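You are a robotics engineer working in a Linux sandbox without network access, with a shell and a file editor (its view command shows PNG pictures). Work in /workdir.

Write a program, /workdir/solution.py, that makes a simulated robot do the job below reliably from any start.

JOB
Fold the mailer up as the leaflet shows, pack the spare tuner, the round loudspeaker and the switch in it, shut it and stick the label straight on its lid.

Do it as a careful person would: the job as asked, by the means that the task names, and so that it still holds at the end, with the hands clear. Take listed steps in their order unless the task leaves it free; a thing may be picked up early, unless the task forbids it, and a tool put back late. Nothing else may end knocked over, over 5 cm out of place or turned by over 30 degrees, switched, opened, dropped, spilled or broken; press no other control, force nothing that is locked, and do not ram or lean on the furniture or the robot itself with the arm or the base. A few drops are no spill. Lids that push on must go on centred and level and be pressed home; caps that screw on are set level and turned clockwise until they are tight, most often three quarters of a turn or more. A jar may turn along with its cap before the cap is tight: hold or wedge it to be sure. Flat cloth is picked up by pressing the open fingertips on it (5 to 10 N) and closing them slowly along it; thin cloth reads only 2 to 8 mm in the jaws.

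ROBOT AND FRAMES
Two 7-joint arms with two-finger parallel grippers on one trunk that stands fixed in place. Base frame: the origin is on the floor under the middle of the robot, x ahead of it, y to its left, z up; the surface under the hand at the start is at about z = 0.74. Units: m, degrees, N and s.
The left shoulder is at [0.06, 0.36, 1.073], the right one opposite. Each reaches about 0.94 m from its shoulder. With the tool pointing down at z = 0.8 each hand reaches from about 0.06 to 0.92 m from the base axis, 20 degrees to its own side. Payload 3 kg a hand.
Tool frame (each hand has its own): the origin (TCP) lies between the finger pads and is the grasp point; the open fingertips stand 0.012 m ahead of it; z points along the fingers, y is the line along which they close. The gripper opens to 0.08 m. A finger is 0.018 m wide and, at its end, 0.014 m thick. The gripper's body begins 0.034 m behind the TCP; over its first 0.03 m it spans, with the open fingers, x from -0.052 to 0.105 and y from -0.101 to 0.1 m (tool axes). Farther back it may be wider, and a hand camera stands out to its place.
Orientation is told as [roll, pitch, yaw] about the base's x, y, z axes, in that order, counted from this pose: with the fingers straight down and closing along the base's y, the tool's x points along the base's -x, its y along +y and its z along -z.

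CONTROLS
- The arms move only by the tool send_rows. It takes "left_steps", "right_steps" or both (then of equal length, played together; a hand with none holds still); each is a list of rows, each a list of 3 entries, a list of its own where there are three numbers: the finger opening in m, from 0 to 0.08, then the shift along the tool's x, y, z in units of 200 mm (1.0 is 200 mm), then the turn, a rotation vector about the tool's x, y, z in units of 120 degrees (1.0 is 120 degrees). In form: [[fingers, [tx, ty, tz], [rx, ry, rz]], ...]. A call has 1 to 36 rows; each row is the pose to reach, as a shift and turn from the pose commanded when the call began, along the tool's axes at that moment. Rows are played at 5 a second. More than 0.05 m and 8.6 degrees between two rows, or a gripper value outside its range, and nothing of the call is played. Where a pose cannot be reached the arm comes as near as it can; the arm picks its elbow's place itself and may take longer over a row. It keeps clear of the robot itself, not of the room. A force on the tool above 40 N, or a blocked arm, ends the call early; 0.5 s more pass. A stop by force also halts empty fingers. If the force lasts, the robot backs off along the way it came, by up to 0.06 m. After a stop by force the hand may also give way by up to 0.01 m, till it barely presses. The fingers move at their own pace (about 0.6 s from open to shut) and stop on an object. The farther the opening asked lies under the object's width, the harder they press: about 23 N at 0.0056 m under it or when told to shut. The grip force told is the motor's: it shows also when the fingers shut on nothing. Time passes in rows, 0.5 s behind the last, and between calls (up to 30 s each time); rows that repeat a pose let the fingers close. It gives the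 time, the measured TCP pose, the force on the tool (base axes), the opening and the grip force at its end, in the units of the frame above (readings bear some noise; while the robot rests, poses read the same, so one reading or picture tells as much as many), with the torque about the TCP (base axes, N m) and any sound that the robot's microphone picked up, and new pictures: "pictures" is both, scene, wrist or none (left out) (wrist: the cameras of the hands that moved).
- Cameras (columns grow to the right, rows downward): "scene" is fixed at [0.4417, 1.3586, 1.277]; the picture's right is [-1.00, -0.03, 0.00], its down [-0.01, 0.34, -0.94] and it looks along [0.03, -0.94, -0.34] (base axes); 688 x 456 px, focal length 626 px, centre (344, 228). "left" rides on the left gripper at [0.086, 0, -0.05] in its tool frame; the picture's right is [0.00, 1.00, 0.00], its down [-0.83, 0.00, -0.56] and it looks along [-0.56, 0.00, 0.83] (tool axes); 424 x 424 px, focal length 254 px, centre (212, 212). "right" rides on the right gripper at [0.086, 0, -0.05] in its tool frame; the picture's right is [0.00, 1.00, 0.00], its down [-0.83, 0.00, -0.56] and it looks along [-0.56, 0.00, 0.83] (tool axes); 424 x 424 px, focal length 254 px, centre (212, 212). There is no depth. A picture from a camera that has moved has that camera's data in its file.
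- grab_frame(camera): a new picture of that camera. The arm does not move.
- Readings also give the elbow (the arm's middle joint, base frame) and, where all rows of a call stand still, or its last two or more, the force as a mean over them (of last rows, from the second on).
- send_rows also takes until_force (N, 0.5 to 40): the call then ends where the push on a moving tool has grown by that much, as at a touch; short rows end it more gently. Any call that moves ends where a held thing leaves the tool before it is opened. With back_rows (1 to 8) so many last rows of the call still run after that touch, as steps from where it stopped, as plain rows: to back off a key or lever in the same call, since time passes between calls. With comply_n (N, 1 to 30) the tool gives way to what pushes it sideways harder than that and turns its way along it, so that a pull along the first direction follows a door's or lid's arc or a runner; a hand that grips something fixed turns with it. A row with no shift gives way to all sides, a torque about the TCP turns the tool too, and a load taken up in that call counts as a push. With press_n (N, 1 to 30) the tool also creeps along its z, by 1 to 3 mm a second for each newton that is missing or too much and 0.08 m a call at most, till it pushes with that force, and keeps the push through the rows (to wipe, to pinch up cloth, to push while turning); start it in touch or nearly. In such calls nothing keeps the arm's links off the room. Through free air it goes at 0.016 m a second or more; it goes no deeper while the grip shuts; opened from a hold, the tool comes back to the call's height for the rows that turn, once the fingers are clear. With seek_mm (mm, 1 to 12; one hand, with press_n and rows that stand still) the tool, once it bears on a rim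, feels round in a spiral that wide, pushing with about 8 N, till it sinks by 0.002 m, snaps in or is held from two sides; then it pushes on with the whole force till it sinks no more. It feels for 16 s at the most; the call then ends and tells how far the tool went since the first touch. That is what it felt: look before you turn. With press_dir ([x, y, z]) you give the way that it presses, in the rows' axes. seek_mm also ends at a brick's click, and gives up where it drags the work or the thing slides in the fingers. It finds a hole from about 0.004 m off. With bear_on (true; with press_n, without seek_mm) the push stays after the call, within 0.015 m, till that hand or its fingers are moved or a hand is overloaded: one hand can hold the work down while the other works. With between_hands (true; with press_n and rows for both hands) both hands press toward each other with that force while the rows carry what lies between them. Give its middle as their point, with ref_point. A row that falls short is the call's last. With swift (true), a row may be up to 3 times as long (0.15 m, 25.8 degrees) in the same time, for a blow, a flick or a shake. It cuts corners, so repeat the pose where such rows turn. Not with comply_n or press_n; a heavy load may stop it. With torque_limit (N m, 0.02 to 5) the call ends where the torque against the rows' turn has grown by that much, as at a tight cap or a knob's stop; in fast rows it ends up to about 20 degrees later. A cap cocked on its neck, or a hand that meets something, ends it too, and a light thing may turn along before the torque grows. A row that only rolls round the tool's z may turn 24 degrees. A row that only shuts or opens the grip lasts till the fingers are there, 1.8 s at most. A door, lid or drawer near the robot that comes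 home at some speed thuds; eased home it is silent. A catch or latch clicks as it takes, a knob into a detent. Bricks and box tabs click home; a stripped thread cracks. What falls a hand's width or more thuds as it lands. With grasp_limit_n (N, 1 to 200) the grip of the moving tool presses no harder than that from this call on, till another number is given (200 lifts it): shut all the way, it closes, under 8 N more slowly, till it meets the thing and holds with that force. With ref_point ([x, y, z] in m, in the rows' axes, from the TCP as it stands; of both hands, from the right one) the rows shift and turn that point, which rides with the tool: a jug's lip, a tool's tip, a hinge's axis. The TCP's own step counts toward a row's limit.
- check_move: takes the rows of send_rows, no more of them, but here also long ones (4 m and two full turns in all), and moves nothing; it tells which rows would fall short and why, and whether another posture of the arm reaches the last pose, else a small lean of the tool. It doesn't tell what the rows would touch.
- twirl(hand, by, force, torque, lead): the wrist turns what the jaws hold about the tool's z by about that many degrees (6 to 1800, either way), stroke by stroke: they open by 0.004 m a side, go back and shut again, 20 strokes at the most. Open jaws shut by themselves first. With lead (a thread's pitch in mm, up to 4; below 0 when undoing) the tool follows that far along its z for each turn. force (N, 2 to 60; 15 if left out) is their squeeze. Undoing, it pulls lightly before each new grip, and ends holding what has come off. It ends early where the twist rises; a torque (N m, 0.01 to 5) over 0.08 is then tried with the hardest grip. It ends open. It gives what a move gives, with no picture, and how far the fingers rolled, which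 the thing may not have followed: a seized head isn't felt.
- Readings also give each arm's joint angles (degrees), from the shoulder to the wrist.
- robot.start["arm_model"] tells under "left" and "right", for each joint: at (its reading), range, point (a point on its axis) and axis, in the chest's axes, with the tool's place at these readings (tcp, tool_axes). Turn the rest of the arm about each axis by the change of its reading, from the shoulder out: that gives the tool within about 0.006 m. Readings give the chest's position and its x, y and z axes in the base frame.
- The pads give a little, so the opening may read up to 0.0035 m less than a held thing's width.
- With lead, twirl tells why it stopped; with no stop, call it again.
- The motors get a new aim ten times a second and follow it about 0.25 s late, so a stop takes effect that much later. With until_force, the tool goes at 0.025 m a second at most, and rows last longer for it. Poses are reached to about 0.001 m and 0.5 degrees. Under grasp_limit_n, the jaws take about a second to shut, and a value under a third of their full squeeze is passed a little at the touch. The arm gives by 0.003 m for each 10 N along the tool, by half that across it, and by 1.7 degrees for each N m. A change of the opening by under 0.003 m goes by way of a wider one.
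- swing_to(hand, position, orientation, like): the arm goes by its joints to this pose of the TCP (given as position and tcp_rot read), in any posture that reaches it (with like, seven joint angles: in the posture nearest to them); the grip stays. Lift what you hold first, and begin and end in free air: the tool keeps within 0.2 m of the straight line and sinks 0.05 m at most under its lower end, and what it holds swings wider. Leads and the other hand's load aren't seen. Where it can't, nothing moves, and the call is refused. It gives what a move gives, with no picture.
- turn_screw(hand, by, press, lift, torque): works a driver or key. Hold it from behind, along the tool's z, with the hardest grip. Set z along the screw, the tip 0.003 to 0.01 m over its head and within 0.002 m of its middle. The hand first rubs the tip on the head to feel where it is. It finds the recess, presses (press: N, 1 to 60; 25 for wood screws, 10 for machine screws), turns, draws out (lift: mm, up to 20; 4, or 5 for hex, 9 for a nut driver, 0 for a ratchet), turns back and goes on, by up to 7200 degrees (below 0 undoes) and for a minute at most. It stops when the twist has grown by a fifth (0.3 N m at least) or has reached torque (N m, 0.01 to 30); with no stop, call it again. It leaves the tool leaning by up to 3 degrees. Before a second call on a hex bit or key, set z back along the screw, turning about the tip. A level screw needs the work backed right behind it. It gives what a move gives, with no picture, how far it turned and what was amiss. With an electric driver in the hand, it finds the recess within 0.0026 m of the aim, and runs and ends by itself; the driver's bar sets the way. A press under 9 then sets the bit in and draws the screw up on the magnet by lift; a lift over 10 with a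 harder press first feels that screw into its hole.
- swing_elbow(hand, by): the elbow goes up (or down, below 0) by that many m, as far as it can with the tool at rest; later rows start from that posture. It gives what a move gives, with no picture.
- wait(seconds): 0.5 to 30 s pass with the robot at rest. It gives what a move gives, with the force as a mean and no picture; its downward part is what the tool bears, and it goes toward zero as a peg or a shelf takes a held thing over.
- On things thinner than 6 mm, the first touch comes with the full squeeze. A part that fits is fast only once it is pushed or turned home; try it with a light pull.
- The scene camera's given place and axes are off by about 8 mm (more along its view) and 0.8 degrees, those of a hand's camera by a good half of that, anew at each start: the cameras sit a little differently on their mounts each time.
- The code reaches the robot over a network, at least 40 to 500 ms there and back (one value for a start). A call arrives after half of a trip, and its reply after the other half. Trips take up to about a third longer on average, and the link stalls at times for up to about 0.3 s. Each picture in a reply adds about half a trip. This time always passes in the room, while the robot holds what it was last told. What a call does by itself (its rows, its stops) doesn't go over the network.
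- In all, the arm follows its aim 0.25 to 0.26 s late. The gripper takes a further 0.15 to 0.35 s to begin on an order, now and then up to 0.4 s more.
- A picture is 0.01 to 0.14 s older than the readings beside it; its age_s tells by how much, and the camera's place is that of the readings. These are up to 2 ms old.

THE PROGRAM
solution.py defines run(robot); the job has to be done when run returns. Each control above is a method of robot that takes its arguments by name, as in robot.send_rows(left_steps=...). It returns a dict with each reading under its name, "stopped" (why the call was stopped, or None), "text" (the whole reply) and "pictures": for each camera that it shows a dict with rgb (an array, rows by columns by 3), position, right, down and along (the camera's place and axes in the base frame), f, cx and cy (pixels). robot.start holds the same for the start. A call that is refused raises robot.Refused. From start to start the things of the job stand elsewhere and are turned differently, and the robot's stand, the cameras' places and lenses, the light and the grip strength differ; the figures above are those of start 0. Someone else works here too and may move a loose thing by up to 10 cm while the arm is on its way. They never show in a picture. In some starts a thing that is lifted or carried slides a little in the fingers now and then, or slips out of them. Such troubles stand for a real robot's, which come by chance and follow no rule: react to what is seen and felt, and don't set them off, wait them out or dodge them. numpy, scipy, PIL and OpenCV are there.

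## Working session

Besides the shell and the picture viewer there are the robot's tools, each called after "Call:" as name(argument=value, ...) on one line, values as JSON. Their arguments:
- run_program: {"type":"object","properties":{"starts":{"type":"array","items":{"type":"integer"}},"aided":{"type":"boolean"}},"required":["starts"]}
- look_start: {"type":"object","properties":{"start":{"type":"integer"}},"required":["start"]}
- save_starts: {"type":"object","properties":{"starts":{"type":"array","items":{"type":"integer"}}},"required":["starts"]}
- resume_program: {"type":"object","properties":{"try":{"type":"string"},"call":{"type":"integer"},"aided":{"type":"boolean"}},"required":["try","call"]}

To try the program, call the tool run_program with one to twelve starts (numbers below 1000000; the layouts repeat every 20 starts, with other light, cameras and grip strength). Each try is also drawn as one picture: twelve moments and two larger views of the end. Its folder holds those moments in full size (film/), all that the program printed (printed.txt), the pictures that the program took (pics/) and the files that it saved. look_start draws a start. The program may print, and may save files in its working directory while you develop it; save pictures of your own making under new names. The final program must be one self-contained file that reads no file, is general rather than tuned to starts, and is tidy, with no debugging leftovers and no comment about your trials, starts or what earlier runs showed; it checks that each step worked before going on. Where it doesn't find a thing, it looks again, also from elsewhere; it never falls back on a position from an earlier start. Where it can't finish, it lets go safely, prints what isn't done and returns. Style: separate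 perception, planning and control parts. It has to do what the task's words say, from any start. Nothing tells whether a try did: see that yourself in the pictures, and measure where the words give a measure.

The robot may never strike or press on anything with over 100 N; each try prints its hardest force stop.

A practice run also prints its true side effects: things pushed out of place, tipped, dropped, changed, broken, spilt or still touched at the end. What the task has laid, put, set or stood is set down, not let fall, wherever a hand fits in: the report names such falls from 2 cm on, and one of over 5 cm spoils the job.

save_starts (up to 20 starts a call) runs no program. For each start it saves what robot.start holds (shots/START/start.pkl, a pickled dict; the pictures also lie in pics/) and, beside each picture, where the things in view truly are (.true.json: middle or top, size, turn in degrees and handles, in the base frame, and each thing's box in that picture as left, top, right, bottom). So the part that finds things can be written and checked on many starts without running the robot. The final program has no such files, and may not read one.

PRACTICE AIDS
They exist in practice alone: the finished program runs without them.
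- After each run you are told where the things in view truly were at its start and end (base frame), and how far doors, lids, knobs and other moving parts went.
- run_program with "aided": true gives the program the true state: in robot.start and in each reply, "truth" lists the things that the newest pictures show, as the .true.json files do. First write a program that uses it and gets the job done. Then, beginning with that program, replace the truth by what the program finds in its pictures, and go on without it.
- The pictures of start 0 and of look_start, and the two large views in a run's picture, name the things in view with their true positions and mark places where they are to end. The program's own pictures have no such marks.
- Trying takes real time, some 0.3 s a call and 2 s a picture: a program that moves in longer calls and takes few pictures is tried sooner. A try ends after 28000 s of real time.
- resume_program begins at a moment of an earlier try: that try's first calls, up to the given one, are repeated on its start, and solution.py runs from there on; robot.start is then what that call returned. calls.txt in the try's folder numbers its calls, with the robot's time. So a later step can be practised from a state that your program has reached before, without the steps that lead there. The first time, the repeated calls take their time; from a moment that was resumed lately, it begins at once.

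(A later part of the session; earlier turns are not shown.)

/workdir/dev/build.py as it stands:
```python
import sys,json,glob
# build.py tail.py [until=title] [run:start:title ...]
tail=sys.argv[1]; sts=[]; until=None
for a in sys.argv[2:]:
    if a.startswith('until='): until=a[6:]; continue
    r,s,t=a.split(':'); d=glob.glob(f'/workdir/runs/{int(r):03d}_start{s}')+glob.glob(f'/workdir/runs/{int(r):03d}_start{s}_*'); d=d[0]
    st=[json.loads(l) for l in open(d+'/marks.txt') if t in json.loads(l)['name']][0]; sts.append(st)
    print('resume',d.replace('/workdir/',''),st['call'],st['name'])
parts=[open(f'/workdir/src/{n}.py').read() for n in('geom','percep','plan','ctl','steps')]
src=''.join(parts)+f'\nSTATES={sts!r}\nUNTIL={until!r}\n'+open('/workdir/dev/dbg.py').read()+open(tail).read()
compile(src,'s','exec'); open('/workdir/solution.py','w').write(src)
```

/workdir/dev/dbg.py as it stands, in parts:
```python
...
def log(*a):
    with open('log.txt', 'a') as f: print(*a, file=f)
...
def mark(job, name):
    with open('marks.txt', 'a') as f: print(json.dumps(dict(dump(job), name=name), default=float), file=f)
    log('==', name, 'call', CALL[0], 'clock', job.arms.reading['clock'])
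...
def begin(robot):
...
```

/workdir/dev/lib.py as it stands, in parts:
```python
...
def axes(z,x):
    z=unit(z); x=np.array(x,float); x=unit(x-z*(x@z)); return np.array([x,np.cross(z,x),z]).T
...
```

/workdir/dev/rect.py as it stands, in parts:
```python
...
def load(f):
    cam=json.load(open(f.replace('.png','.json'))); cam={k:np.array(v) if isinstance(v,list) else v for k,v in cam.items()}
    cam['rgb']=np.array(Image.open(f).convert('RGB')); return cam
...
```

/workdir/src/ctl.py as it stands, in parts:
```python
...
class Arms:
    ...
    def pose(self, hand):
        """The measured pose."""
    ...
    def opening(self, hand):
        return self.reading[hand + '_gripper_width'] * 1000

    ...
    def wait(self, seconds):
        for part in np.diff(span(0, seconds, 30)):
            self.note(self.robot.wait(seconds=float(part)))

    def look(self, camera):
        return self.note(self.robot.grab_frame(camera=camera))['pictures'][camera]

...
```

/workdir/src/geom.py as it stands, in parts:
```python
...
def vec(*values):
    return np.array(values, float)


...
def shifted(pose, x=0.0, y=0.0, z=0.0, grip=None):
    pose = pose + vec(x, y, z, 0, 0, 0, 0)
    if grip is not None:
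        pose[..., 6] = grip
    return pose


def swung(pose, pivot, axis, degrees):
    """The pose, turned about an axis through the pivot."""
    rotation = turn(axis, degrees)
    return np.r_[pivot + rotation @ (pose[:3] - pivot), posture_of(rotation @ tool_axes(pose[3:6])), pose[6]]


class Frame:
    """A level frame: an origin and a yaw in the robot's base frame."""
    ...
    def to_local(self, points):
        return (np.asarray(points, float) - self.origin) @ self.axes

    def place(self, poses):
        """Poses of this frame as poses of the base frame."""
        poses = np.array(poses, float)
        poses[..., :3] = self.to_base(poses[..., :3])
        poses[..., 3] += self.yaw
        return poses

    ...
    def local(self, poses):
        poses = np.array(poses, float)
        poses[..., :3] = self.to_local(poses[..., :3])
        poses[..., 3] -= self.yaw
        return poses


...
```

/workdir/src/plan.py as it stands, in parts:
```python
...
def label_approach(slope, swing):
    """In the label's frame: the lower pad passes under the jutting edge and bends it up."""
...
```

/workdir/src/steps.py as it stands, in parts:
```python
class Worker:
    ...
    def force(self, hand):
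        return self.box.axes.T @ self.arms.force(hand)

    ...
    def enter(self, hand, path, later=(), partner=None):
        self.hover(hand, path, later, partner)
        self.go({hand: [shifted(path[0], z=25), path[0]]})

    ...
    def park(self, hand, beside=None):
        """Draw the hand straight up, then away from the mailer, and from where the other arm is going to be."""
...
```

View /workdir/start0/pics/000_scene.png

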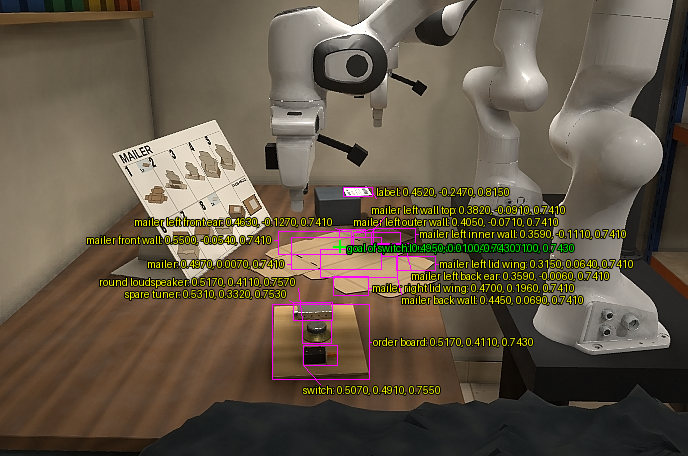

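```bash
cd /workdir && python - <<'E'
import json
m=[json.loads(l) for l in open('runs/076_start13/marks.txt')][-1]
for k in ('label','label feeder'): print(m['truth'].get(k))
E
ls shots 2>/dev/null | head -30; cat > dev/t2.py <<'E'
def run(robot):
    import os
    job = begin(robot); A = job.arms; job.room.wall_y = -600
    try:
        A.look('scene'); job.box = Frame((500, 0, 740), -90); job.park('left'); job.park('right'); A.look('right')
        t = TRUTH['label']; L = job.label = Frame(vec(*t['centre']) * 1000, t['yaw'])
        variant = VARIANT(robot); log('variant', variant, os.getcwd())
        def go(p, **o): job.go({'right': job.box.local(L.place(p))}, **o)
        def rep(tag, h='right', look=True):
            if look: A.look(h)
            t = TRUTH['label']; f = TRUTH.get('label feeder', t)
            log(A.reading['clock'], tag, L.local(A.pose(h))[:3], 'F', L.axes.T @ A.force(h), 'g%.1f' % A.opening(h), *(('L', L.to_local(vec(*t['centre']) * 1000), t.get('tilt'), 'fd', L.to_local(vec(*f['centre']) * 1000), f.get('tilt')) if look else ()))
        def free(): return np.linalg.norm(A.force('right')) < 1.2
        path = label_approach(34, 0.1)
        job.enter('right', job.box.local(L.place([path[0], path[-1], shifted(path[-1], z=60)])))
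        go(path[:2]); go(path[2:], speed=20, rest=2)
        held = shifted(path[-1], y=1, z=-1, grip=0)
        for grip in (9, 4, 0): go(shifted(held, grip=grip), speed=20, rest=3)
        rep('shut')
        experiment(variant, go, rep, free, held, A)
        mark(job, 'end')
    except Trouble as e:
        log('TROUBLE', e)
def VARIANT(robot): return FS.index(min(FS, key=lambda f: abs(f - robot.start['pictures']['scene']['position'][0] - robot.start['pictures']['scene']['f'])))
def experiment(variant, go, rep, free, held, A):
    if variant == 0:
        for y in (-2, -4, -6, -8, -10):
            go(shifted(held, y=y, z=-1), speed=10, rest=2); rep(y)
            for s in (3, 10):
                A.wait(s); rep('w', look=False)
    if variant == 1:
        p = shifted(held, y=-1, z=4); go(p, speed=10, rest=2); rep('up')
        for k in range(8):
            go([swung(p, vec(0, -11, 0), (0, 1, 0), a) for a in (5, -5, 0)], rest=2); rep(k, look=k % 3 == 0)
            if free(): break
    if variant == 2:
        for k in range(12):
            go([shifted(held, y=-1, z=z) for z in (7, 0, 7, 0, 7)], speed=20, rest=2); rep(k, look=k % 3 == 0)
            if free(): break
    if variant == 3:
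        for y, z in ((-2, 1), (-4, 2), (-6, 4), (-8, 6)):
            go(shifted(held, y=y, z=z), speed=10, rest=2); rep((y, z))
            for s in (5, 15, 30):
                A.wait(s); rep('w', look=False)
            if free(): break
E
```

```text
{'name': 'label', 'centre': [0.48, -0.377, 0.815], 'size': [0.08, 0.066, 0.0], 'yaw': -61.0, 'tilt': 0, 'foot_top_z': [0.815, 0.816]}
{'name': 'label feeder', 'centre': [0.524, -0.353, 0.777], 'size': [0.12, 0.118, 0.075], 'yaw': -61.0, 'tilt': 0, 'foot_top_z': [0.74, 0.815]}
0
1
10
11
12
13
14
15
16
17
18
19
2
3
4
5
6
7
8
9
```

Call:
save_starts(starts=[11,31,51,71])

```text
shots/11: start.pkl, pics/000_scene.true.json, pics/000_right.true.json, pics/000_left.true.json
shots/31: start.pkl, pics/000_scene.true.json, pics/000_right.true.json, pics/000_left.true.json
shots/51: start.pkl, pics/000_scene.true.json, pics/000_right.true.json, pics/000_left.true.json
shots/71: start.pkl, pics/000_scene.true.json, pics/000_right.true.json, pics/000_left.true.json
```

```bash
cd /workdir && cat > dev/fs.py <<'E'
import pickle,sys
FS=[]
for s in sys.argv[1:]:
    p=pickle.load(open(f'/workdir/shots/{s}/start.pkl','rb'))['pictures']['scene']; FS.append(float(p['position'][0]+p['f']))
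print('FS =',FS)
E
python dev/fs.py 11 31 51 71 | tee /tmp/fs.txt; cat dev/t2.py /tmp/fs.txt > /tmp/t2.py; python dev/build.py /tmp/t2.py
```

```text
FS = [626.4534, 621.7115, 626.2103999999999, 625.1843]
```

Call:
run_program(starts=[11,31,51,71], aided=true)

```text
start 11: the program ran to its end; ended at 93 s after 32 calls; force stops 0; side effects: pc label is still touched; picture: runs/078_start11/film.png
truly, at the start (base frame, m): mailer middle [0.476, 0.173, 0.741], turned -80.0 degrees; spare tuner middle [0.786, 0.52, 0.753], turned 16.0 degrees; mailer inside top [0.48, 0.174, 0.743], turned -80.0 degrees; round loudspeaker middle [0.71, 0.493, 0.757], turned -74.0 degrees; switch middle [0.634, 0.469, 0.755], turned -74.0 degrees; label middle [0.557, -0.14, 0.815], turned -122.0 degrees; mailer right wall top middle [0.503, 0.023, 0.741], turned to 0.0 degrees (shut 90.0, open 0.0); mailer right outer wall middle [0.498, 0.054, 0.741], turned to -0.0 degrees (shut 90.0, open 0.0); mailer right inner wall middle [0.508, -0.006, 0.741], turned to 0.0 degrees (shut 90.0, open 0.0); mailer right back ear middle [0.575, 0.075, 0.741], turned to 0.0 degrees (shut 90.0, open 0.0); mailer left inner wall middle [0.444, 0.352, 0.741], turned to 0.0 degrees (shut 90.0, open 0.0); mailer left wall top middle [0.45, 0.322, 0.741], turned to 0.0 degrees (shut 90.0, open 0.0); mailer right front ear middle [0.418, 0.047, 0.741], turned to -0.0 degrees (shut 90.0, open 0.0); mailer right lid wing middle [0.653, 0.101, 0.741], turned to 0.0 degrees (shut 90.0, open 0.0); mailer left outer wall middle [0.455, 0.292, 0.741], turned to -0.0 degrees (shut 90.0, open 0.0); label feeder middle [0.599, -0.167, 0.777], turned -122.0 degrees
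truly, at the end (base frame, m): mailer middle [0.476, 0.173, 0.741], turned -80.0 degrees; spare tuner middle [0.786, 0.52, 0.753], turned 16.0 degrees; mailer inside top [0.48, 0.174, 0.743], turned -80.0 degrees; round loudspeaker middle [0.71, 0.493, 0.757], turned -74.0 degrees; switch middle [0.634, 0.469, 0.755], turned -74.0 degrees; label middle [0.555, -0.141, 0.821], turned -121.0 degrees; label feeder middle [0.598, -0.166, 0.777], turned -121.0 degrees; mailer right inner wall middle [0.508, -0.006, 0.741], turned to 0.0 degrees (shut 90.0, open 0.0); mailer right wall top middle [0.503, 0.023, 0.741], turned to 0.0 degrees (shut 90.0, open 0.0); mailer right outer wall middle [0.498, 0.054, 0.741], turned to -0.0 degrees (shut 90.0, open 0.0); mailer right back ear middle [0.575, 0.075, 0.741], turned to 0.0 degrees (shut 90.0, open 0.0); mailer right front ear middle [0.418, 0.047, 0.741], turned to -0.0 degrees (shut 90.0, open 0.0); mailer right lid wing middle [0.653, 0.101, 0.741], turned to 0.0 degrees (shut 90.0, open 0.0); mailer left inner wall middle [0.444, 0.352, 0.741], turned to 0.0 degrees (shut 90.0, open 0.0); mailer back wall middle [0.556, 0.187, 0.741], turned to -0.0 degrees (shut 90.0, open 0.0); mailer front wall middle [0.397, 0.159, 0.741], turned to 0.0 degrees (shut 90.0, open 0.0)
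truly, parts that move: mailer right wall top turns from 90 (shut) to 0 (open) degrees: 0 at the start, 0 to 0 on the way, 0 at the end; mailer right outer wall turns from 90 (shut) to 0 (open) degrees: -0 at the start, -0 to -0 on the way, -0 at the end; mailer right inner wall turns from 90 (shut) to 0 (open) degrees: 0 at the start, 0 to 0 on the way, 0 at the end; mailer right back ear turns from 90 (shut) to 0 (open) degrees: 0 at the start, 0 to 0 on the way, 0 at the end; mailer left inner wall turns from 90 (shut) to 0 (open) degrees: 0 at the start, 0 to 0 on the way, 0 at the end; mailer left wall top turns from 90 (shut) to 0 (open) degrees: 0 at the start, 0 to 0 on the way, 0 at the end; mailer right front ear turns from 90 (shut) to 0 (open) degrees: -0 at the start, -0 to -0 on the way, -0 at the end; mailer right lid wing turns from 90 (shut) to 0 (open) degrees: 0 at the start, 0 to 0 on the way, 0 at the end

start 31: the program ran to its end; ended at 40 s after 27 calls; force stops 0; side effects: pc label is still touched; picture: runs/078_start31/film.png
truly, at the start (base frame, m): mailer middle [0.476, 0.173, 0.741], turned -80.0 degrees; spare tuner middle [0.785, 0.52, 0.753], turned 16.0 degrees; mailer inside top [0.48, 0.174, 0.743], turned -80.0 degrees; round loudspeaker middle [0.71, 0.493, 0.757], turned -74.0 degrees; switch middle [0.634, 0.469, 0.755], turned -74.0 degrees; label middle [0.557, -0.14, 0.815], turned -122.0 degrees; mailer leaflet middle [0.883, 0.017, 0.873], turned -98.0 degrees; label feeder middle [0.599, -0.167, 0.777], turned -122.0 degrees; mailer left inner wall middle [0.444, 0.352, 0.741], turned to 0.0 degrees (shut 90.0, open 0.0); mailer right lid wing middle [0.653, 0.101, 0.741], turned to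 0.0 degrees (shut 90.0, open 0.0); mailer right back ear middle [0.575, 0.075, 0.741], turned to 0.0 degrees (shut 90.0, open 0.0); mailer left wall top middle [0.45, 0.322, 0.741], turned to 0.0 degrees (shut 90.0, open 0.0); mailer left outer wall middle [0.455, 0.292, 0.741], turned to -0.0 degrees (shut 90.0, open 0.0); mailer left front ear middle [0.378, 0.271, 0.741], turned to -0.0 degrees (shut 90.0, open 0.0); mailer right inner wall middle [0.508, -0.006, 0.741], turned to 0.0 degrees (shut 90.0, open 0.0); mailer right wall top middle [0.503, 0.023, 0.741], turned to 0.0 degrees (shut 90.0, open 0.0)
truly, at the end (base frame, m): mailer middle [0.476, 0.173, 0.741], turned -80.0 degrees; spare tuner middle [0.785, 0.52, 0.753], turned 16.0 degrees; mailer inside top [0.48, 0.174, 0.743], turned -80.0 degrees; round loudspeaker middle [0.71, 0.493, 0.757], turned -74.0 degrees; switch middle [0.634, 0.469, 0.755], turned -74.0 degrees; label middle [0.56, -0.142, 0.823], turned -122.0 degrees; label feeder middle [0.602, -0.168, 0.778], turned -122.0 degrees; mailer right inner wall middle [0.508, -0.006, 0.741], turned to 0.0 degrees (shut 90.0, open 0.0); mailer right wall top middle [0.503, 0.023, 0.741], turned to 0.0 degrees (shut 90.0, open 0.0); mailer right outer wall middle [0.497, 0.054, 0.741], turned to -0.0 degrees (shut 90.0, open 0.0); mailer right back ear middle [0.575, 0.075, 0.741], turned to 0.0 degrees (shut 90.0, open 0.0); mailer right front ear middle [0.418, 0.048, 0.741], turned to -0.0 degrees (shut 90.0, open 0.0); mailer right lid wing middle [0.653, 0.101, 0.741], turned to 0.0 degrees (shut 90.0, open 0.0); mailer left inner wall middle [0.444, 0.352, 0.741], turned to 0.0 degrees (shut 90.0, open 0.0); mailer left wall top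 middle [0.45, 0.322, 0.741], turned to 0.0 degrees (shut 90.0, open 0.0); mailer left outer wall middle [0.455, 0.292, 0.741], turned to -0.0 degrees (shut 90.0, open 0.0)
truly, parts that move: mailer left inner wall turns from 90 (shut) to 0 (open) degrees: 0 at the start, 0 to 0 on the way, 0 at the end; mailer right lid wing turns from 90 (shut) to 0 (open) degrees: 0 at the start, 0 to 0 on the way, 0 at the end; mailer right back ear turns from 90 (shut) to 0 (open) degrees: 0 at the start, 0 to 0 on the way, 0 at the end; mailer left wall top turns from 90 (shut) to 0 (open) degrees: 0 at the start, 0 to 0 on the way, 0 at the end; mailer left outer wall turns from 90 (shut) to 0 (open) degrees: -0 at the start, -0 to -0 on the way, -0 at the end; mailer left front ear turns from 90 (shut) to 0 (open) degrees: -0 at the start, -0 to -0 on the way, -0 at the end; mailer right inner wall turns from 90 (shut) to 0 (open) degrees: 0 at the start, 0 to 0 on the way, 0 at the end; mailer right wall top turns from 90 (shut) to 0 (open) degrees: 0 at the start, 0 to 0 on the way, 0 at the end

start 51: the program ran to its end; ended at 54 s after 29 calls; force stops 0; side effects: pc label is still touched; picture: runs/078_start51/film.png
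truly, at the start (base frame, m): mailer middle [0.476, 0.173, 0.741], turned -80.0 degrees; spare tuner middle [0.785, 0.52, 0.753], turned 16.0 degrees; mailer inside top [0.48, 0.174, 0.743], turned -80.0 degrees; round loudspeaker middle [0.71, 0.493, 0.757], turned -74.0 degrees; switch middle [0.634, 0.469, 0.755], turned -74.0 degrees; label middle [0.557, -0.14, 0.815], turned -122.0 degrees; mailer leaflet middle [0.883, 0.017, 0.873], turned -98.0 degrees; mailer right lid wing middle [0.653, 0.101, 0.741], turned to 0.0 degrees (shut 90.0, open 0.0); label feeder middle [0.599, -0.167, 0.777], turned -122.0 degrees; mailer right back ear middle [0.575, 0.075, 0.741], turned to 0.0 degrees (shut 90.0, open 0.0); mailer left inner wall middle [0.444, 0.352, 0.741], turned to 0.0 degrees (shut 90.0, open 0.0); mailer right inner wall middle [0.508, -0.006, 0.741], turned to 0.0 degrees (shut 90.0, open 0.0); mailer left wall top middle [0.45, 0.322, 0.741], turned to 0.0 degrees (shut 90.0, open 0.0); mailer right wall top middle [0.503, 0.023, 0.741], turned to 0.0 degrees (shut 90.0, open 0.0); mailer right outer wall middle [0.497, 0.054, 0.741], turned to -0.0 degrees (shut 90.0, open 0.0); mailer left outer wall middle [0.455, 0.292, 0.741], turned to -0.0 degrees (shut 90.0, open 0.0)
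truly, at the end (base frame, m): mailer middle [0.476, 0.173, 0.741], turned -80.0 degrees; spare tuner middle [0.785, 0.52, 0.753], turned 16.0 degrees; mailer inside top [0.48, 0.174, 0.743], turned -80.0 degrees; round loudspeaker middle [0.71, 0.493, 0.757], turned -74.0 degrees; switch middle [0.634, 0.469, 0.755], turned -74.0 degrees; label middle [0.558, -0.141, 0.826], turned -122.0 degrees; label feeder middle [0.599, -0.167, 0.78], turned -122.0 degrees; mailer right inner wall middle [0.508, -0.006, 0.741], turned to 0.0 degrees (shut 90.0, open 0.0); mailer right outer wall middle [0.497, 0.054, 0.741], turned to -0.0 degrees (shut 90.0, open 0.0); mailer right back ear middle [0.575, 0.075, 0.741], turned to 0.0 degrees (shut 90.0, open 0.0); mailer right front ear middle [0.418, 0.048, 0.741], turned to -0.0 degrees (shut 90.0, open 0.0); mailer right lid wing middle [0.653, 0.101, 0.741], turned to 0.0 degrees (shut 90.0, open 0.0); mailer left inner wall middle [0.444, 0.352, 0.741], turned to 0.0 degrees (shut 90.0, open 0.0); mailer back wall middle [0.556, 0.187, 0.741], turned to -0.0 degrees (shut 90.0, open 0.0); mailer front wall middle [0.397, 0.159, 0.741], turned to 0.0 degrees (shut 90.0, open 0.0); mailer left wall top middle [0.45, 0.322, 0.741], turned to 0.0 degrees (shut 90.0, open 0.0)
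truly, parts that move: mailer right lid wing turns from 90 (shut) to 0 (open) degrees: 0 at the start, 0 to 0 on the way, 0 at the end; mailer right back ear turns from 90 (shut) to 0 (open) degrees: 0 at the start, 0 to 0 on the way, 0 at the end; mailer left inner wall turns from 90 (shut) to 0 (open) degrees: 0 at the start, 0 to 0 on the way, 0 at the end; mailer right inner wall turns from 90 (shut) to 0 (open) degrees: 0 at the start, 0 to 0 on the way, 0 at the end; mailer left wall top turns from 90 (shut) to 0 (open) degrees: 0 at the start, 0 to 0 on the way, 0 at the end; mailer right wall top turns from 90 (shut) to 0 (open) degrees: 0 at the start, 0 to 0 on the way, 0 at the end; mailer right outer wall turns from 90 (shut) to 0 (open) degrees: -0 at the start, -0 to -0 on the way, -0 at the end; mailer left outer wall turns from 90 (shut) to 0 (open) degrees: -0 at the start, -0 to -0 on the way, -0 at the end

start 71: the program ran to its end; ended at 127 s after 22 calls; force stops 0; side effects: pc label is still touched; picture: runs/078_start71/film.png
truly, at the start (base frame, m): mailer middle [0.476, 0.173, 0.741], turned -80.0 degrees; spare tuner middle [0.786, 0.52, 0.753], turned 16.0 degrees; mailer inside top [0.48, 0.174, 0.743], turned -80.0 degrees; round loudspeaker middle [0.71, 0.493, 0.757], turned -74.0 degrees; switch middle [0.634, 0.469, 0.755], turned -74.0 degrees; label middle [0.557, -0.14, 0.815], turned -122.0 degrees; label feeder middle [0.599, -0.167, 0.777], turned -122.0 degrees; mailer left inner wall middle [0.444, 0.352, 0.741], turned to 0.0 degrees (shut 90.0, open 0.0); mailer right inner wall middle [0.508, -0.006, 0.741], turned to 0.0 degrees (shut 90.0, open 0.0); mailer right back ear middle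 [0.575, 0.075, 0.741], turned to 0.0 degrees (shut 90.0, open 0.0); mailer leaflet middle [0.883, 0.017, 0.873], turned -98.0 degrees; mailer right wall top middle [0.503, 0.023, 0.741], turned to 0.0 degrees (shut 90.0, open 0.0); mailer right lid wing middle [0.653, 0.101, 0.741], turned to 0.0 degrees (shut 90.0, open 0.0); mailer left wall top middle [0.45, 0.322, 0.741], turned to 0.0 degrees (shut 90.0, open 0.0); mailer right outer wall middle [0.498, 0.054, 0.741], turned to -0.0 degrees (shut 90.0, open 0.0); mailer left outer wall middle [0.455, 0.292, 0.741], turned to -0.0 degrees (shut 90.0, open 0.0)
truly, at the end (base frame, m): mailer middle [0.476, 0.173, 0.741], turned -80.0 degrees; spare tuner middle [0.786, 0.52, 0.753], turned 16.0 degrees; mailer inside top [0.48, 0.174, 0.743], turned -80.0 degrees; round loudspeaker middle [0.71, 0.493, 0.757], turned -74.0 degrees; switch middle [0.634, 0.469, 0.755], turned -74.0 degrees; label middle [0.556, -0.14, 0.823], turned -122.0 degrees; label feeder middle [0.599, -0.167, 0.777], turned -122.0 degrees; mailer right inner wall middle [0.508, -0.006, 0.741], turned to 0.0 degrees (shut 90.0, open 0.0); mailer right wall top middle [0.503, 0.023, 0.741], turned to 0.0 degrees (shut 90.0, open 0.0); mailer right outer wall middle [0.498, 0.054, 0.741], turned to -0.0 degrees (shut 90.0, open 0.0); mailer right back ear middle [0.575, 0.075, 0.741], turned to 0.0 degrees (shut 90.0, open 0.0); mailer right front ear middle [0.418, 0.047, 0.741], turned to -0.0 degrees (shut 90.0, open 0.0); mailer right lid wing middle [0.653, 0.101, 0.741], turned to 0.0 degrees (shut 90.0, open 0.0); mailer back wall middle [0.556, 0.187, 0.741], turned to -0.0 degrees (shut 90.0, open 0.0); mailer front wall middle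 [0.397, 0.159, 0.741], turned to 0.0 degrees (shut 90.0, open 0.0); mailer left inner wall middle [0.444, 0.352, 0.741], turned to 0.0 degrees (shut 90.0, open 0.0)
truly, parts that move: mailer left inner wall turns from 90 (shut) to 0 (open) degrees: 0 at the start, 0 to 0 on the way, 0 at the end; mailer right inner wall turns from 90 (shut) to 0 (open) degrees: 0 at the start, 0 to 0 on the way, 0 at the end; mailer right back ear turns from 90 (shut) to 0 (open) degrees: 0 at the start, 0 to 0 on the way, 0 at the end; mailer right wall top turns from 90 (shut) to 0 (open) degrees: 0 at the start, 0 to 0 on the way, 0 at the end; mailer right lid wing turns from 90 (shut) to 0 (open) degrees: 0 at the start, 0 to 0 on the way, 0 at the end; mailer left wall top turns from 90 (shut) to 0 (open) degrees: 0 at the start, 0 to 0 on the way, 0 at the end; mailer right outer wall turns from 90 (shut) to 0 (open) degrees: -0 at the start, -0 to -0 on the way, -0 at the end; mailer left outer wall turns from 90 (shut) to 0 (open) degrees: -0 at the start, -0 to -0 on the way, -0 at the end
```

```bash
cd /workdir && for d in runs/077*; do echo "## $d"; grep -v "^  #" $d/log.txt | sed 's/ \+/ /g; s/\[ /[/g' | cut -c1-130 | head -24; done
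```

```text
## runs/077*grep: runs/077*/log.txt: No such file or directory
```

```bash
cd /workdir && for d in runs/078*; do echo "## $d"; grep -v "^  #" $d/log.txt | sed 's/ \+/ /g; s/\[ /[/g' | cut -c1-130 | head -24; done
```

```text
## runs/078_start11
variant 0 /workdir/runs/078_start11
15.2 shut [-1.1 -26.9 11.8] F [-0.2 -1.8 0.2] g0.3 L [0. 0. 7.] 0 fd [0.6 49.9 -38. ] 0
16.7 -2 [-1.1 -27. 11.7] F [-3. 0.3 -0.2] g0.3 L [0. 0. 7.] 0 fd [0.6 49.9 -38. ] 0
20.3 w [-1.1 -27. 11.7] F [-2.9 0.1 -0. ] g0.3
30.9 w [-0.9 -27. 11.7] F [-3. 0.1 0. ] g0.3
32.0 -4 [-0.9 -27. 11.7] F [-5.4 3. 0.1] g0.3 L [0.8 0.5 7. ] 0 fd [0.6 49.9 -38. ] 0
35.7 w [-0.9 -27.1 11.7] F [-5.4 3. -0. ] g0.3
46.2 w [-0.7 -27.1 11.7] F [-5.2 2.9 0.1] g0.3
47.4 -6 [-0.7 -27.2 11.7] F [-4.7 6. 0.2] g0.3 L [0.8 0.5 6. ] 0 fd [0.6 49.9 -38. ] 0
51.0 w [-0.5 -27.1 11.3] F [-4.3 6.1 -0. ] g0.3
61.6 w [-0.4 -27.3 11.3] F [-4. 5.7 0. ] g0.3
62.9 -8 [-0.1 -27.6 11.4] F [-5.7 10.2 -0. ] g0.3 L [1.4 -0.3 6. ] 0 fd [0.6 49.9 -38. ] 0
66.6 w [0.1 -28.1 11.5] F [-5.1 9.3 0.1] g0.3
77.1 w [0.1 -28.9 11.8] F [-3.6 8. 0. ] g0.3
78.3 -10 [0.2 -29. 11.7] F [-2.3 10.8 0.5] g0.3 L [1.4 -0.3 6. ] 0 fd [1.2 49.1 -38. ] 0
81.9 w [0.3 -29.4 11.9] F [-1.7 10.4 0.9] g0.3
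92.5 w [0.4 -30.1 12.3] F [-1. 9.1 1.7] g0.3
== end call 32 clock 92.5
## runs/078_start31
variant 1 /workdir/runs/078_start31
19.8 shut [0.1 -26.6 11.3] F [-0. -1.4 -0.3] g0.0 L [0. 0. 7.] 0 fd [0.1 50.8 -38. ] 0
22.0 up [0.2 -24.9 13.7] F [-0.5 0.3 -9.8] g0.0 L [0.3 1.4 9. ] 1 fd [0.1 50.8 -36. ] 1
24.4 0 [0.3 -25.3 13.5] F [2.3 1.5 -11.1] g0.0 L [0.3 1.4 9. ] 1 fd [0.1 50.8 -36. ] 1
26.8 1 [0.5 -25.4 13.2] F [2.2 1.1 -10.2] g0.0
28.7 2 [0.1 -25.6 13. ] F [2. 0.9 -10.7] g0.0
30.7 3 [0.3 -25. 13.9] F [1.7 0.9 -10.5] g0.0 L [-0.2 2.2 9. ] 1 fd [-0.4 51.6 -36. ] 1
33.1 4 [0.4 -25.8 13.3] F [0.6 1. -10.5] g0.0
35.1 5 [0.8 -25.3 14.1] F [0.9 1.2 -10.9] g0.0
37.1 6 [0.6 -25.7 13.9] F [2.8 0.6 -9.8] g0.0 L [-0.2 2.2 8. ] 1 fd [-0.4 51.6 -37. ] 1
39.5 7 [0.7 -24.9 14.1] F [3. 1.1 -10.4] g0.0
== end call 27 clock 39.5
## runs/078_start51
variant 2 /workdir/runs/078_start51
18.1 shut [0.1 -26.6 11.3] F [-0.2 -2. -0.3] g0.3 L [0. 0. 7.] 0 fd [0.1 50.8 -38. ] 0
21.4 0 [0.3 -24.1 16.4] F [-0.2 3.1 -11.7] g0.3 L [0.6 2.8 11. ] 2 fd [0.1 50.8 -35. ] 2
24.6 1 [0.4 -25.1 16.7] F [-0.4 2.8 -11.9] g0.3
27.4 2 [0.2 -24.7 17.2] F [-0.4 0.6 -10.5] g0.3
30.3 3 [0.1 -25.6 16.7] F [-0.8 0.5 -10.5] g0.3 L [0.3 1.4 10. ] 2 fd [0.1 50.8 -35. ] 2
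33.4 4 [0.1 -25.8 16.9] F [0.3 -1.2 -9.2] g0.3
36.3 5 [-0.1 -25.7 17. ] F [-0.1 -0.7 -9.1] g0.3
39.2 6 [-0.2 -25.7 17.6] F [0.5 -1. -9. ] g0.3 L [-0.2 2.2 11. ] 2 fd [0.1 50.8 -35. ] 2
42.3 7 [-0.2 -25.9 17.5] F [0.4 -0.7 -9.3] g0.3
45.2 8 [-0.2 -25.8 17.9] F [-2.4 -0.8 -9. ] g0.3
48.0 9 [0.1 -26.2 17.1] F [-2.2 -0.5 -9.3] g0.3 L [0.3 1.4 11. ] 2 fd [0.1 50.8 -35. ] 2
51.2 10 [0.2 -26.2 17.4] F [-0.1 -2.3 -8.5] g0.3
54.0 11 [-0. -26.4 17.1] F [-0.7 -1.8 -8.3] g0.3
== end call 29 clock 54.0
## runs/078_start71
variant 3 /workdir/runs/078_start71
18.4 shut [0.9 -26.1 10.9] F [-0.1 -1.6 0. ] g0.6 L [0. 0. 7.] 0 fd [0.6 49.9 -38. ] 0
20.4 (-2, 1) [0.7 -26.2 10.9] F [0.4 0.2 -4.4] g0.6 L [0. 0. 7.] 0 fd [0.6 49.9 -38. ] 0
26.5 w [0.4 -26.6 11.2] F [1.1 0.1 -4.4] g0.6
42.3 w [0.4 -27.4 12.2] F [0.4 -1.3 -4. ] g0.6
73.0 w [0.4 -27.8 12.4] F [-0. -3.9 -3.7] g0.6
74.6 (-4, 2) [0.5 -27.9 12.4] F [-2.2 0.8 -6.2] g0.6 L [0. 0. 7.] 0 fd [0.6 49.9 -38. ] 0
80.8 w [0.7 -29.4 14.1] F [-0.5 0.5 -1.7] g0.6
96.5 w [0.7 -29.4 14.1] F [0.1 0. -0. ] g0.6
127.3 w [0.7 -29.4 14.1] F [0. -0. 0.] g0.6
== end call 22 clock 127.3
```

```bash
cd /workdir && python - <<'E'
s=open('dev/t2.py').read()
s=s[:s.index('def VARIANT')]+'''def VARIANT(robot):
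    import os
    return int(os.getcwd().split('start')[1].split('_')[0]) // 20 % 4
def experiment(variant, go, rep, free, held, A, L):
    want = vec(0, *[(0, -5), (4, -4), (-3.5, -5), (0, -2.5)][variant]); p = held.copy(); t0 = A.reading['clock']
    for k in range(70):
        F = L.axes.T @ A.force('right')
        if k > 2 and np.linalg.norm(F) < 0.55 * np.linalg.norm(want): break
        p[:3] += 0.3 * (F - want); go(p, speed=10, rest=2); A.wait(0.5 if k < 3 else 3)
        if k % 6 == 3: rep(k, look=False)
    rep('released after %.0f' % (A.reading['clock'] - t0))
    try: go(shifted(p, z=50), until_force=2.5)
    except Trouble as e: log(str(e)[:100])
    rep('up')
'''
s=s.replace('held, A)\n','held, A, L)\n')
open('dev/t2.py','w').write(s)
E
python dev/build.py dev/t2.py
```

```text
(no output)
```

Call:
run_program(starts=[11,31,51,71], aided=true)

```text
start 11: the program ran to its end; ended at 77 s after 43 calls; force stops 0; side effects: pc label is still touched; picture: runs/079_start11/film.png
truly, at the start (base frame, m): mailer middle [0.476, 0.173, 0.741], turned -80.0 degrees; spare tuner middle [0.786, 0.52, 0.753], turned 16.0 degrees; mailer inside top [0.48, 0.174, 0.743], turned -80.0 degrees; round loudspeaker middle [0.71, 0.493, 0.757], turned -74.0 degrees; switch middle [0.634, 0.469, 0.755], turned -74.0 degrees; label middle [0.557, -0.14, 0.815], turned -122.0 degrees; mailer right wall top middle [0.503, 0.023, 0.741], turned to 0.0 degrees (shut 90.0, open 0.0); mailer right outer wall middle [0.498, 0.054, 0.741], turned to -0.0 degrees (shut 90.0, open 0.0); mailer right inner wall middle [0.508, -0.006, 0.741], turned to 0.0 degrees (shut 90.0, open 0.0); mailer right back ear middle [0.575, 0.075, 0.741], turned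 to 0.0 degrees (shut 90.0, open 0.0); mailer left inner wall middle [0.444, 0.352, 0.741], turned to 0.0 degrees (shut 90.0, open 0.0); mailer left wall top middle [0.45, 0.322, 0.741], turned to 0.0 degrees (shut 90.0, open 0.0); mailer right front ear middle [0.418, 0.047, 0.741], turned to -0.0 degrees (shut 90.0, open 0.0); mailer right lid wing middle [0.653, 0.101, 0.741], turned to 0.0 degrees (shut 90.0, open 0.0); mailer left outer wall middle [0.455, 0.292, 0.741], turned to -0.0 degrees (shut 90.0, open 0.0); label feeder middle [0.599, -0.167, 0.777], turned -122.0 degrees
truly, at the end (base frame, m): mailer middle [0.476, 0.173, 0.741], turned -80.0 degrees; spare tuner middle [0.786, 0.52, 0.753], turned 16.0 degrees; mailer inside top [0.48, 0.174, 0.743], turned -80.0 degrees; round loudspeaker middle [0.71, 0.493, 0.757], turned -74.0 degrees; switch middle [0.634, 0.469, 0.755], turned -74.0 degrees; label middle [0.552, -0.138, 0.86], turned -122.0 degrees; label feeder middle [0.598, -0.167, 0.777], turned -122.0 degrees; mailer right inner wall middle [0.508, -0.006, 0.741], turned to 0.0 degrees (shut 90.0, open 0.0); mailer right wall top middle [0.503, 0.023, 0.741], turned to 0.0 degrees (shut 90.0, open 0.0); mailer right outer wall middle [0.498, 0.054, 0.741], turned to -0.0 degrees (shut 90.0, open 0.0); mailer right back ear middle [0.575, 0.075, 0.741], turned to 0.0 degrees (shut 90.0, open 0.0); mailer right front ear middle [0.418, 0.047, 0.741], turned to -0.0 degrees (shut 90.0, open 0.0); mailer right lid wing middle [0.653, 0.101, 0.741], turned to 0.0 degrees (shut 90.0, open 0.0); mailer left inner wall middle [0.444, 0.352, 0.741], turned to 0.0 degrees (shut 90.0, open 0.0); mailer left wall top middle [0.45, 0.322, 0.741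], turned to 0.0 degrees (shut 90.0, open 0.0); mailer left outer wall middle [0.455, 0.292, 0.741], turned to -0.0 degrees (shut 90.0, open 0.0)
truly, parts that move: mailer right wall top turns from 90 (shut) to 0 (open) degrees: 0 at the start, 0 to 0 on the way, 0 at the end; mailer right outer wall turns from 90 (shut) to 0 (open) degrees: -0 at the start, -0 to -0 on the way, -0 at the end; mailer right inner wall turns from 90 (shut) to 0 (open) degrees: 0 at the start, 0 to 0 on the way, 0 at the end; mailer right back ear turns from 90 (shut) to 0 (open) degrees: 0 at the start, 0 to 0 on the way, 0 at the end; mailer left inner wall turns from 90 (shut) to 0 (open) degrees: 0 at the start, 0 to 0 on the way, 0 at the end; mailer left wall top turns from 90 (shut) to 0 (open) degrees: 0 at the start, 0 to 0 on the way, 0 at the end; mailer right front ear turns from 90 (shut) to 0 (open) degrees: -0 at the start, -0 to -0 on the way, -0 at the end; mailer right lid wing turns from 90 (shut) to 0 (open) degrees: 0 at the start, 0 to 0 on the way, 0 at the end

start 31: the program ran to its end; ended at 36 s after 25 calls; force stops 0; side effects: pc label is still touched; picture: runs/079_start31/film.png
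truly, at the start (base frame, m): mailer middle [0.476, 0.173, 0.741], turned -80.0 degrees; spare tuner middle [0.785, 0.52, 0.753], turned 16.0 degrees; mailer inside top [0.48, 0.174, 0.743], turned -80.0 degrees; round loudspeaker middle [0.71, 0.493, 0.757], turned -74.0 degrees; switch middle [0.634, 0.469, 0.755], turned -74.0 degrees; label middle [0.557, -0.14, 0.815], turned -122.0 degrees; mailer leaflet middle [0.883, 0.017, 0.873], turned -98.0 degrees; label feeder middle [0.599, -0.167, 0.777], turned -122.0 degrees; mailer left inner wall middle [0.444, 0.352, 0.741], turned to 0.0 degrees (shut 90.0, open 0.0); mailer right lid wing middle [0.653, 0.101, 0.741], turned to 0.0 degrees (shut 90.0, open 0.0); mailer right back ear middle [0.575, 0.075, 0.741], turned to 0.0 degrees (shut 90.0, open 0.0); mailer left wall top middle [0.45, 0.322, 0.741], turned to 0.0 degrees (shut 90.0, open 0.0); mailer left outer wall middle [0.455, 0.292, 0.741], turned to -0.0 degrees (shut 90.0, open 0.0); mailer left front ear middle [0.378, 0.271, 0.741], turned to -0.0 degrees (shut 90.0, open 0.0); mailer right inner wall middle [0.508, -0.006, 0.741], turned to 0.0 degrees (shut 90.0, open 0.0); mailer right wall top middle [0.503, 0.023, 0.741], turned to 0.0 degrees (shut 90.0, open 0.0)
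truly, at the end (base frame, m): mailer middle [0.476, 0.173, 0.741], turned -80.0 degrees; spare tuner middle [0.785, 0.52, 0.753], turned 16.0 degrees; mailer inside top [0.48, 0.174, 0.743], turned -80.0 degrees; round loudspeaker middle [0.71, 0.493, 0.757], turned -74.0 degrees; switch middle [0.634, 0.469, 0.755], turned -74.0 degrees; label middle [0.556, -0.14, 0.822], turned -122.0 degrees; label feeder middle [0.599, -0.167, 0.777], turned -122.0 degrees; mailer right inner wall middle [0.508, -0.006, 0.741], turned to 0.0 degrees (shut 90.0, open 0.0); mailer right wall top middle [0.503, 0.023, 0.741], turned to 0.0 degrees (shut 90.0, open 0.0); mailer right outer wall middle [0.497, 0.054, 0.741], turned to -0.0 degrees (shut 90.0, open 0.0); mailer right back ear middle [0.575, 0.075, 0.741], turned to 0.0 degrees (shut 90.0, open 0.0); mailer right front ear middle [0.418, 0.048, 0.741], turned to -0.0 degrees (shut 90.0, open 0.0); mailer right lid wing middle [0.653, 0.101, 0.741], turned to 0.0 degrees (shut 90.0, open 0.0); mailer left inner wall middle [0.444, 0.352, 0.741], turned to 0.0 degrees (shut 90.0, open 0.0); mailer left wall top middle [0.45, 0.322, 0.741], turned to 0.0 degrees (shut 90.0, open 0.0); mailer left outer wall middle [0.455, 0.292, 0.741], turned to -0.0 degrees (shut 90.0, open 0.0)
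truly, parts that move: mailer left inner wall turns from 90 (shut) to 0 (open) degrees: 0 at the start, 0 to 0 on the way, 0 at the end; mailer right lid wing turns from 90 (shut) to 0 (open) degrees: 0 at the start, 0 to 0 on the way, 0 at the end; mailer right back ear turns from 90 (shut) to 0 (open) degrees: 0 at the start, 0 to 0 on the way, 0 at the end; mailer left wall top turns from 90 (shut) to 0 (open) degrees: 0 at the start, 0 to 0 on the way, 0 at the end; mailer left outer wall turns from 90 (shut) to 0 (open) degrees: -0 at the start, -0 to -0 on the way, -0 at the end; mailer left front ear turns from 90 (shut) to 0 (open) degrees: -0 at the start, -0 to -0 on the way, -0 at the end; mailer right inner wall turns from 90 (shut) to 0 (open) degrees: 0 at the start, 0 to 0 on the way, 0 at the end; mailer right wall top turns from 90 (shut) to 0 (open) degrees: 0 at the start, 0 to 0 on the way, 0 at the end

start 51: the program ran to its end; ended at 116 s after 58 calls; force stops 0; side effects: pc label is still touched; picture: runs/079_start51/film.png
truly, at the start (base frame, m): mailer middle [0.476, 0.173, 0.741], turned -80.0 degrees; spare tuner middle [0.785, 0.52, 0.753], turned 16.0 degrees; mailer inside top [0.48, 0.174, 0.743], turned -80.0 degrees; round loudspeaker middle [0.71, 0.493, 0.757], turned -74.0 degrees; switch middle [0.634, 0.469, 0.755], turned -74.0 degrees; label middle [0.557, -0.14, 0.815], turned -122.0 degrees; mailer leaflet middle [0.883, 0.017, 0.873], turned -98.0 degrees; mailer right lid wing middle [0.653, 0.101, 0.741], turned to 0.0 degrees (shut 90.0, open 0.0); label feeder middle [0.599, -0.167, 0.777], turned -122.0 degrees; mailer right back ear middle [0.575, 0.075, 0.741], turned to 0.0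 degrees (shut 90.0, open 0.0); mailer left inner wall middle [0.444, 0.352, 0.741], turned to 0.0 degrees (shut 90.0, open 0.0); mailer right inner wall middle [0.508, -0.006, 0.741], turned to 0.0 degrees (shut 90.0, open 0.0); mailer left wall top middle [0.45, 0.322, 0.741], turned to 0.0 degrees (shut 90.0, open 0.0); mailer right wall top middle [0.503, 0.023, 0.741], turned to 0.0 degrees (shut 90.0, open 0.0); mailer right outer wall middle [0.497, 0.054, 0.741], turned to -0.0 degrees (shut 90.0, open 0.0); mailer left outer wall middle [0.455, 0.292, 0.741], turned to -0.0 degrees (shut 90.0, open 0.0)
truly, at the end (base frame, m): mailer middle [0.476, 0.173, 0.741], turned -80.0 degrees; spare tuner middle [0.785, 0.52, 0.753], turned 16.0 degrees; mailer inside top [0.48, 0.174, 0.743], turned -80.0 degrees; round loudspeaker middle [0.71, 0.493, 0.757], turned -74.0 degrees; switch middle [0.634, 0.469, 0.755], turned -74.0 degrees; label middle [0.558, -0.141, 0.822], turned -122.0 degrees; label feeder middle [0.6, -0.167, 0.777], turned -122.0 degrees; mailer right inner wall middle [0.508, -0.006, 0.741], turned to 0.0 degrees (shut 90.0, open 0.0); mailer right outer wall middle [0.497, 0.054, 0.741], turned to -0.0 degrees (shut 90.0, open 0.0); mailer right back ear middle [0.575, 0.075, 0.741], turned to 0.0 degrees (shut 90.0, open 0.0); mailer right front ear middle [0.418, 0.048, 0.741], turned to -0.0 degrees (shut 90.0, open 0.0); mailer right lid wing middle [0.653, 0.101, 0.741], turned to 0.0 degrees (shut 90.0, open 0.0); mailer left inner wall middle [0.444, 0.352, 0.741], turned to 0.0 degrees (shut 90.0, open 0.0); mailer back wall middle [0.556, 0.187, 0.741], turned to -0.0 degrees (shut 90.0, open 0.0); mailer front wall middle [0.397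, 0.159, 0.741], turned to 0.0 degrees (shut 90.0, open 0.0); mailer left wall top middle [0.45, 0.322, 0.741], turned to 0.0 degrees (shut 90.0, open 0.0)
truly, parts that move: mailer right lid wing turns from 90 (shut) to 0 (open) degrees: 0 at the start, 0 to 0 on the way, 0 at the end; mailer right back ear turns from 90 (shut) to 0 (open) degrees: 0 at the start, 0 to 0 on the way, 0 at the end; mailer left inner wall turns from 90 (shut) to 0 (open) degrees: 0 at the start, 0 to 0 on the way, 0 at the end; mailer right inner wall turns from 90 (shut) to 0 (open) degrees: 0 at the start, 0 to 0 on the way, 0 at the end; mailer left wall top turns from 90 (shut) to 0 (open) degrees: 0 at the start, 0 to 0 on the way, 0 at the end; mailer right wall top turns from 90 (shut) to 0 (open) degrees: 0 at the start, 0 to 0 on the way, 0 at the end; mailer right outer wall turns from 90 (shut) to 0 (open) degrees: -0 at the start, -0 to -0 on the way, -0 at the end; mailer left outer wall turns from 90 (shut) to 0 (open) degrees: -0 at the start, -0 to -0 on the way, -0 at the end

start 71: the program ran to its end; ended at 66 s after 35 calls; force stops 0; side effects: pc label is still touched; picture: runs/079_start71/film.png
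truly, at the start (base frame, m): mailer middle [0.476, 0.173, 0.741], turned -80.0 degrees; spare tuner middle [0.786, 0.52, 0.753], turned 16.0 degrees; mailer inside top [0.48, 0.174, 0.743], turned -80.0 degrees; round loudspeaker middle [0.71, 0.493, 0.757], turned -74.0 degrees; switch middle [0.634, 0.469, 0.755], turned -74.0 degrees; label middle [0.557, -0.14, 0.815], turned -122.0 degrees; label feeder middle [0.599, -0.167, 0.777], turned -122.0 degrees; mailer left inner wall middle [0.444, 0.352, 0.741], turned to 0.0 degrees (shut 90.0, open 0.0); mailer right inner wall middle [0.508, -0.006, 0.741], turned to 0.0 degrees (shut 90.0, open 0.0); mailer right back ear middle [0.575, 0.075, 0.741], turned to 0.0 degrees (shut 90.0, open 0.0); mailer leaflet middle [0.883, 0.017, 0.873], turned -98.0 degrees; mailer right wall top middle [0.503, 0.023, 0.741], turned to 0.0 degrees (shut 90.0, open 0.0); mailer right lid wing middle [0.653, 0.101, 0.741], turned to 0.0 degrees (shut 90.0, open 0.0); mailer left wall top middle [0.45, 0.322, 0.741], turned to 0.0 degrees (shut 90.0, open 0.0); mailer right outer wall middle [0.498, 0.054, 0.741], turned to -0.0 degrees (shut 90.0, open 0.0); mailer left outer wall middle [0.455, 0.292, 0.741], turned to -0.0 degrees (shut 90.0, open 0.0)
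truly, at the end (base frame, m): mailer middle [0.476, 0.173, 0.741], turned -80.0 degrees; spare tuner middle [0.786, 0.52, 0.753], turned 16.0 degrees; mailer inside top [0.48, 0.174, 0.743], turned -80.0 degrees; round loudspeaker middle [0.71, 0.493, 0.757], turned -74.0 degrees; switch middle [0.634, 0.469, 0.755], turned -74.0 degrees; label middle [0.557, -0.14, 0.861], turned -122.0 degrees; label feeder middle [0.599, -0.167, 0.777], turned -122.0 degrees; mailer right inner wall middle [0.508, -0.006, 0.741], turned to 0.0 degrees (shut 90.0, open 0.0); mailer right wall top middle [0.503, 0.023, 0.741], turned to 0.0 degrees (shut 90.0, open 0.0); mailer right outer wall middle [0.498, 0.054, 0.741], turned to -0.0 degrees (shut 90.0, open 0.0); mailer right back ear middle [0.575, 0.075, 0.741], turned to 0.0 degrees (shut 90.0, open 0.0); mailer right front ear middle [0.418, 0.047, 0.741], turned to -0.0 degrees (shut 90.0, open 0.0); mailer right lid wing middle [0.653, 0.101, 0.741], turned to 0.0 degrees (shut 90.0, open 0.0); mailer left inner wall middle [0.444, 0.352, 0.741], turned to 0.0 degrees (shut 90.0, open 0.0); mailer back wall middle [0.556, 0.187, 0.741], turned to -0.0 degrees (shut 90.0, open 0.0); mailer front wall middle [0.397, 0.159, 0.741], turned to 0.0 degrees (shut 90.0, open 0.0)
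truly, parts that move: mailer left inner wall turns from 90 (shut) to 0 (open) degrees: 0 at the start, 0 to 0 on the way, 0 at the end; mailer right inner wall turns from 90 (shut) to 0 (open) degrees: 0 at the start, 0 to 0 on the way, 0 at the end; mailer right back ear turns from 90 (shut) to 0 (open) degrees: 0 at the start, 0 to 0 on the way, 0 at the end; mailer right wall top turns from 90 (shut) to 0 (open) degrees: 0 at the start, 0 to 0 on the way, 0 at the end; mailer right lid wing turns from 90 (shut) to 0 (open) degrees: 0 at the start, 0 to 0 on the way, 0 at the end; mailer left wall top turns from 90 (shut) to 0 (open) degrees: 0 at the start, 0 to 0 on the way, 0 at the end; mailer right outer wall turns from 90 (shut) to 0 (open) degrees: -0 at the start, -0 to -0 on the way, -0 at the end; mailer left outer wall turns from 90 (shut) to 0 (open) degrees: -0 at the start, -0 to -0 on the way, -0 at the end
```

```bash
cd /workdir && for d in runs/079*; do echo "## $d"; grep -v "^  #" $d/log.txt | sed 's/ \+/ /g; s/\[ /[/g' | cut -c1-130 | head -24; done
```

```text
## runs/079_start11
variant 0 /workdir/runs/079_start11
15.2 shut [-0.5 -26.5 11.4] F [0.8 -1.9 -0.1] g0.4 L [0. 0. 7.] 0 fd [0.6 49.9 -38. ] 0
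26.7 3 [-0.5 -27. 12.7] F [0.5 -0.7 -4.2] g0.4
55.1 9 [0. -29.5 12.5] F [0.7 -0.8 -4.4] g0.4
74.0 released after 59 [0.3 -29.9 14.5] F [0.1 -0. 0. ] g0.4 L [0.5 -0.8 8. ] 6 fd [1.2 49.1 -38. ] 0
76.7 up [-0.1 -31. 64.3] F [0.2 0.4 0. ] g0.4 L [1. -5.3 45. ] 40 fd [1.2 49.1 -38. ] 0
== end call 43 clock 76.7
## runs/079_start31
variant 1 /workdir/runs/079_start31
20.6 shut [-0.2 -25.8 11. ] F [0.1 -1.4 0. ] g0.2 L [0. 0. 7.] 0 fd [0.6 49.9 -38. ] 0
34.3 3 [-0.1 -28.1 11.8] F [1.1 2.3 -0.9] g0.2
34.3 released after 14 [-0.1 -28.1 11.8] F [1.1 2.3 -0.9] g0.2 L [0.5 -0.8 7. ] 0 fd [0.6 49.9 -38. ] 0
stopped in row 1 (right hand): the force on the tool changed by as much as was asked; the commanded 
35.8 up [-0.1 -28.2 11.8] F [2.3 1.3 0.2] g0.2 L [0.5 -0.8 7. ] 0 fd [0.6 49.9 -38. ] 0
== end call 25 clock 35.8
## runs/079_start51
variant 2 /workdir/runs/079_start51
18.1 shut [-0.3 -26.5 11.4] F [-0.3 -1.8 -0. ] g0.2 L [0. 0. 7.] 0 fd [0.1 50.8 -38. ] 0
30.5 3 [-0.5 -24.3 14.6] F [0.6 -2. -3.2] g0.2
60.1 9 [-0.3 -25. 13. ] F [1.3 -5. -6.7] g0.2
89.7 15 [-0.3 -25.6 11.4] F [0.2 -3.5 -4.3] g0.2
114.4 released after 96 [-0.2 -25.6 11.3] F [0.4 -0.6 -0.9] g0.2 L [0.3 1.4 7. ] 0 fd [0.1 50.8 -38. ] 0
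stopped in row 1 (right hand): the force on the tool changed by as much as was asked; the commanded 
115.7 up [0.1 -25.6 11.3] F [2.6 -1.2 0.7] g0.2 L [0.3 1.4 7. ] 0 fd [0.1 50.8 -38. ] 0
== end call 58 clock 115.7
## runs/079_start71
variant 3 /workdir/runs/079_start71
18.2 shut [0.9 -26.4 11.1] F [-0.2 -2. -0.1] g0.4 L [0. 0. 7.] 0 fd [0.6 49.9 -38. ] 0
31.7 3 [1. -26.6 11.8] F [0.2 -2. -3.6] g0.4
62.5 9 [2.2 -28. 15.3] F [-0.1 -0.1 -0.1] g0.4
62.5 released after 44 [2.2 -28. 15.3] F [-0.1 -0.1 -0.1] g0.4 L [0.3 1.4 8. ] 6 fd [0.6 49.9 -38. ] 0
65.7 up [2.5 -26.3 65.4] F [-0.2 -0.4 0.3] g0.4 L [0.8 0.5 46. ] 41 fd [0.6 49.9 -38. ] 0
== end call 35 clock 65.7
```

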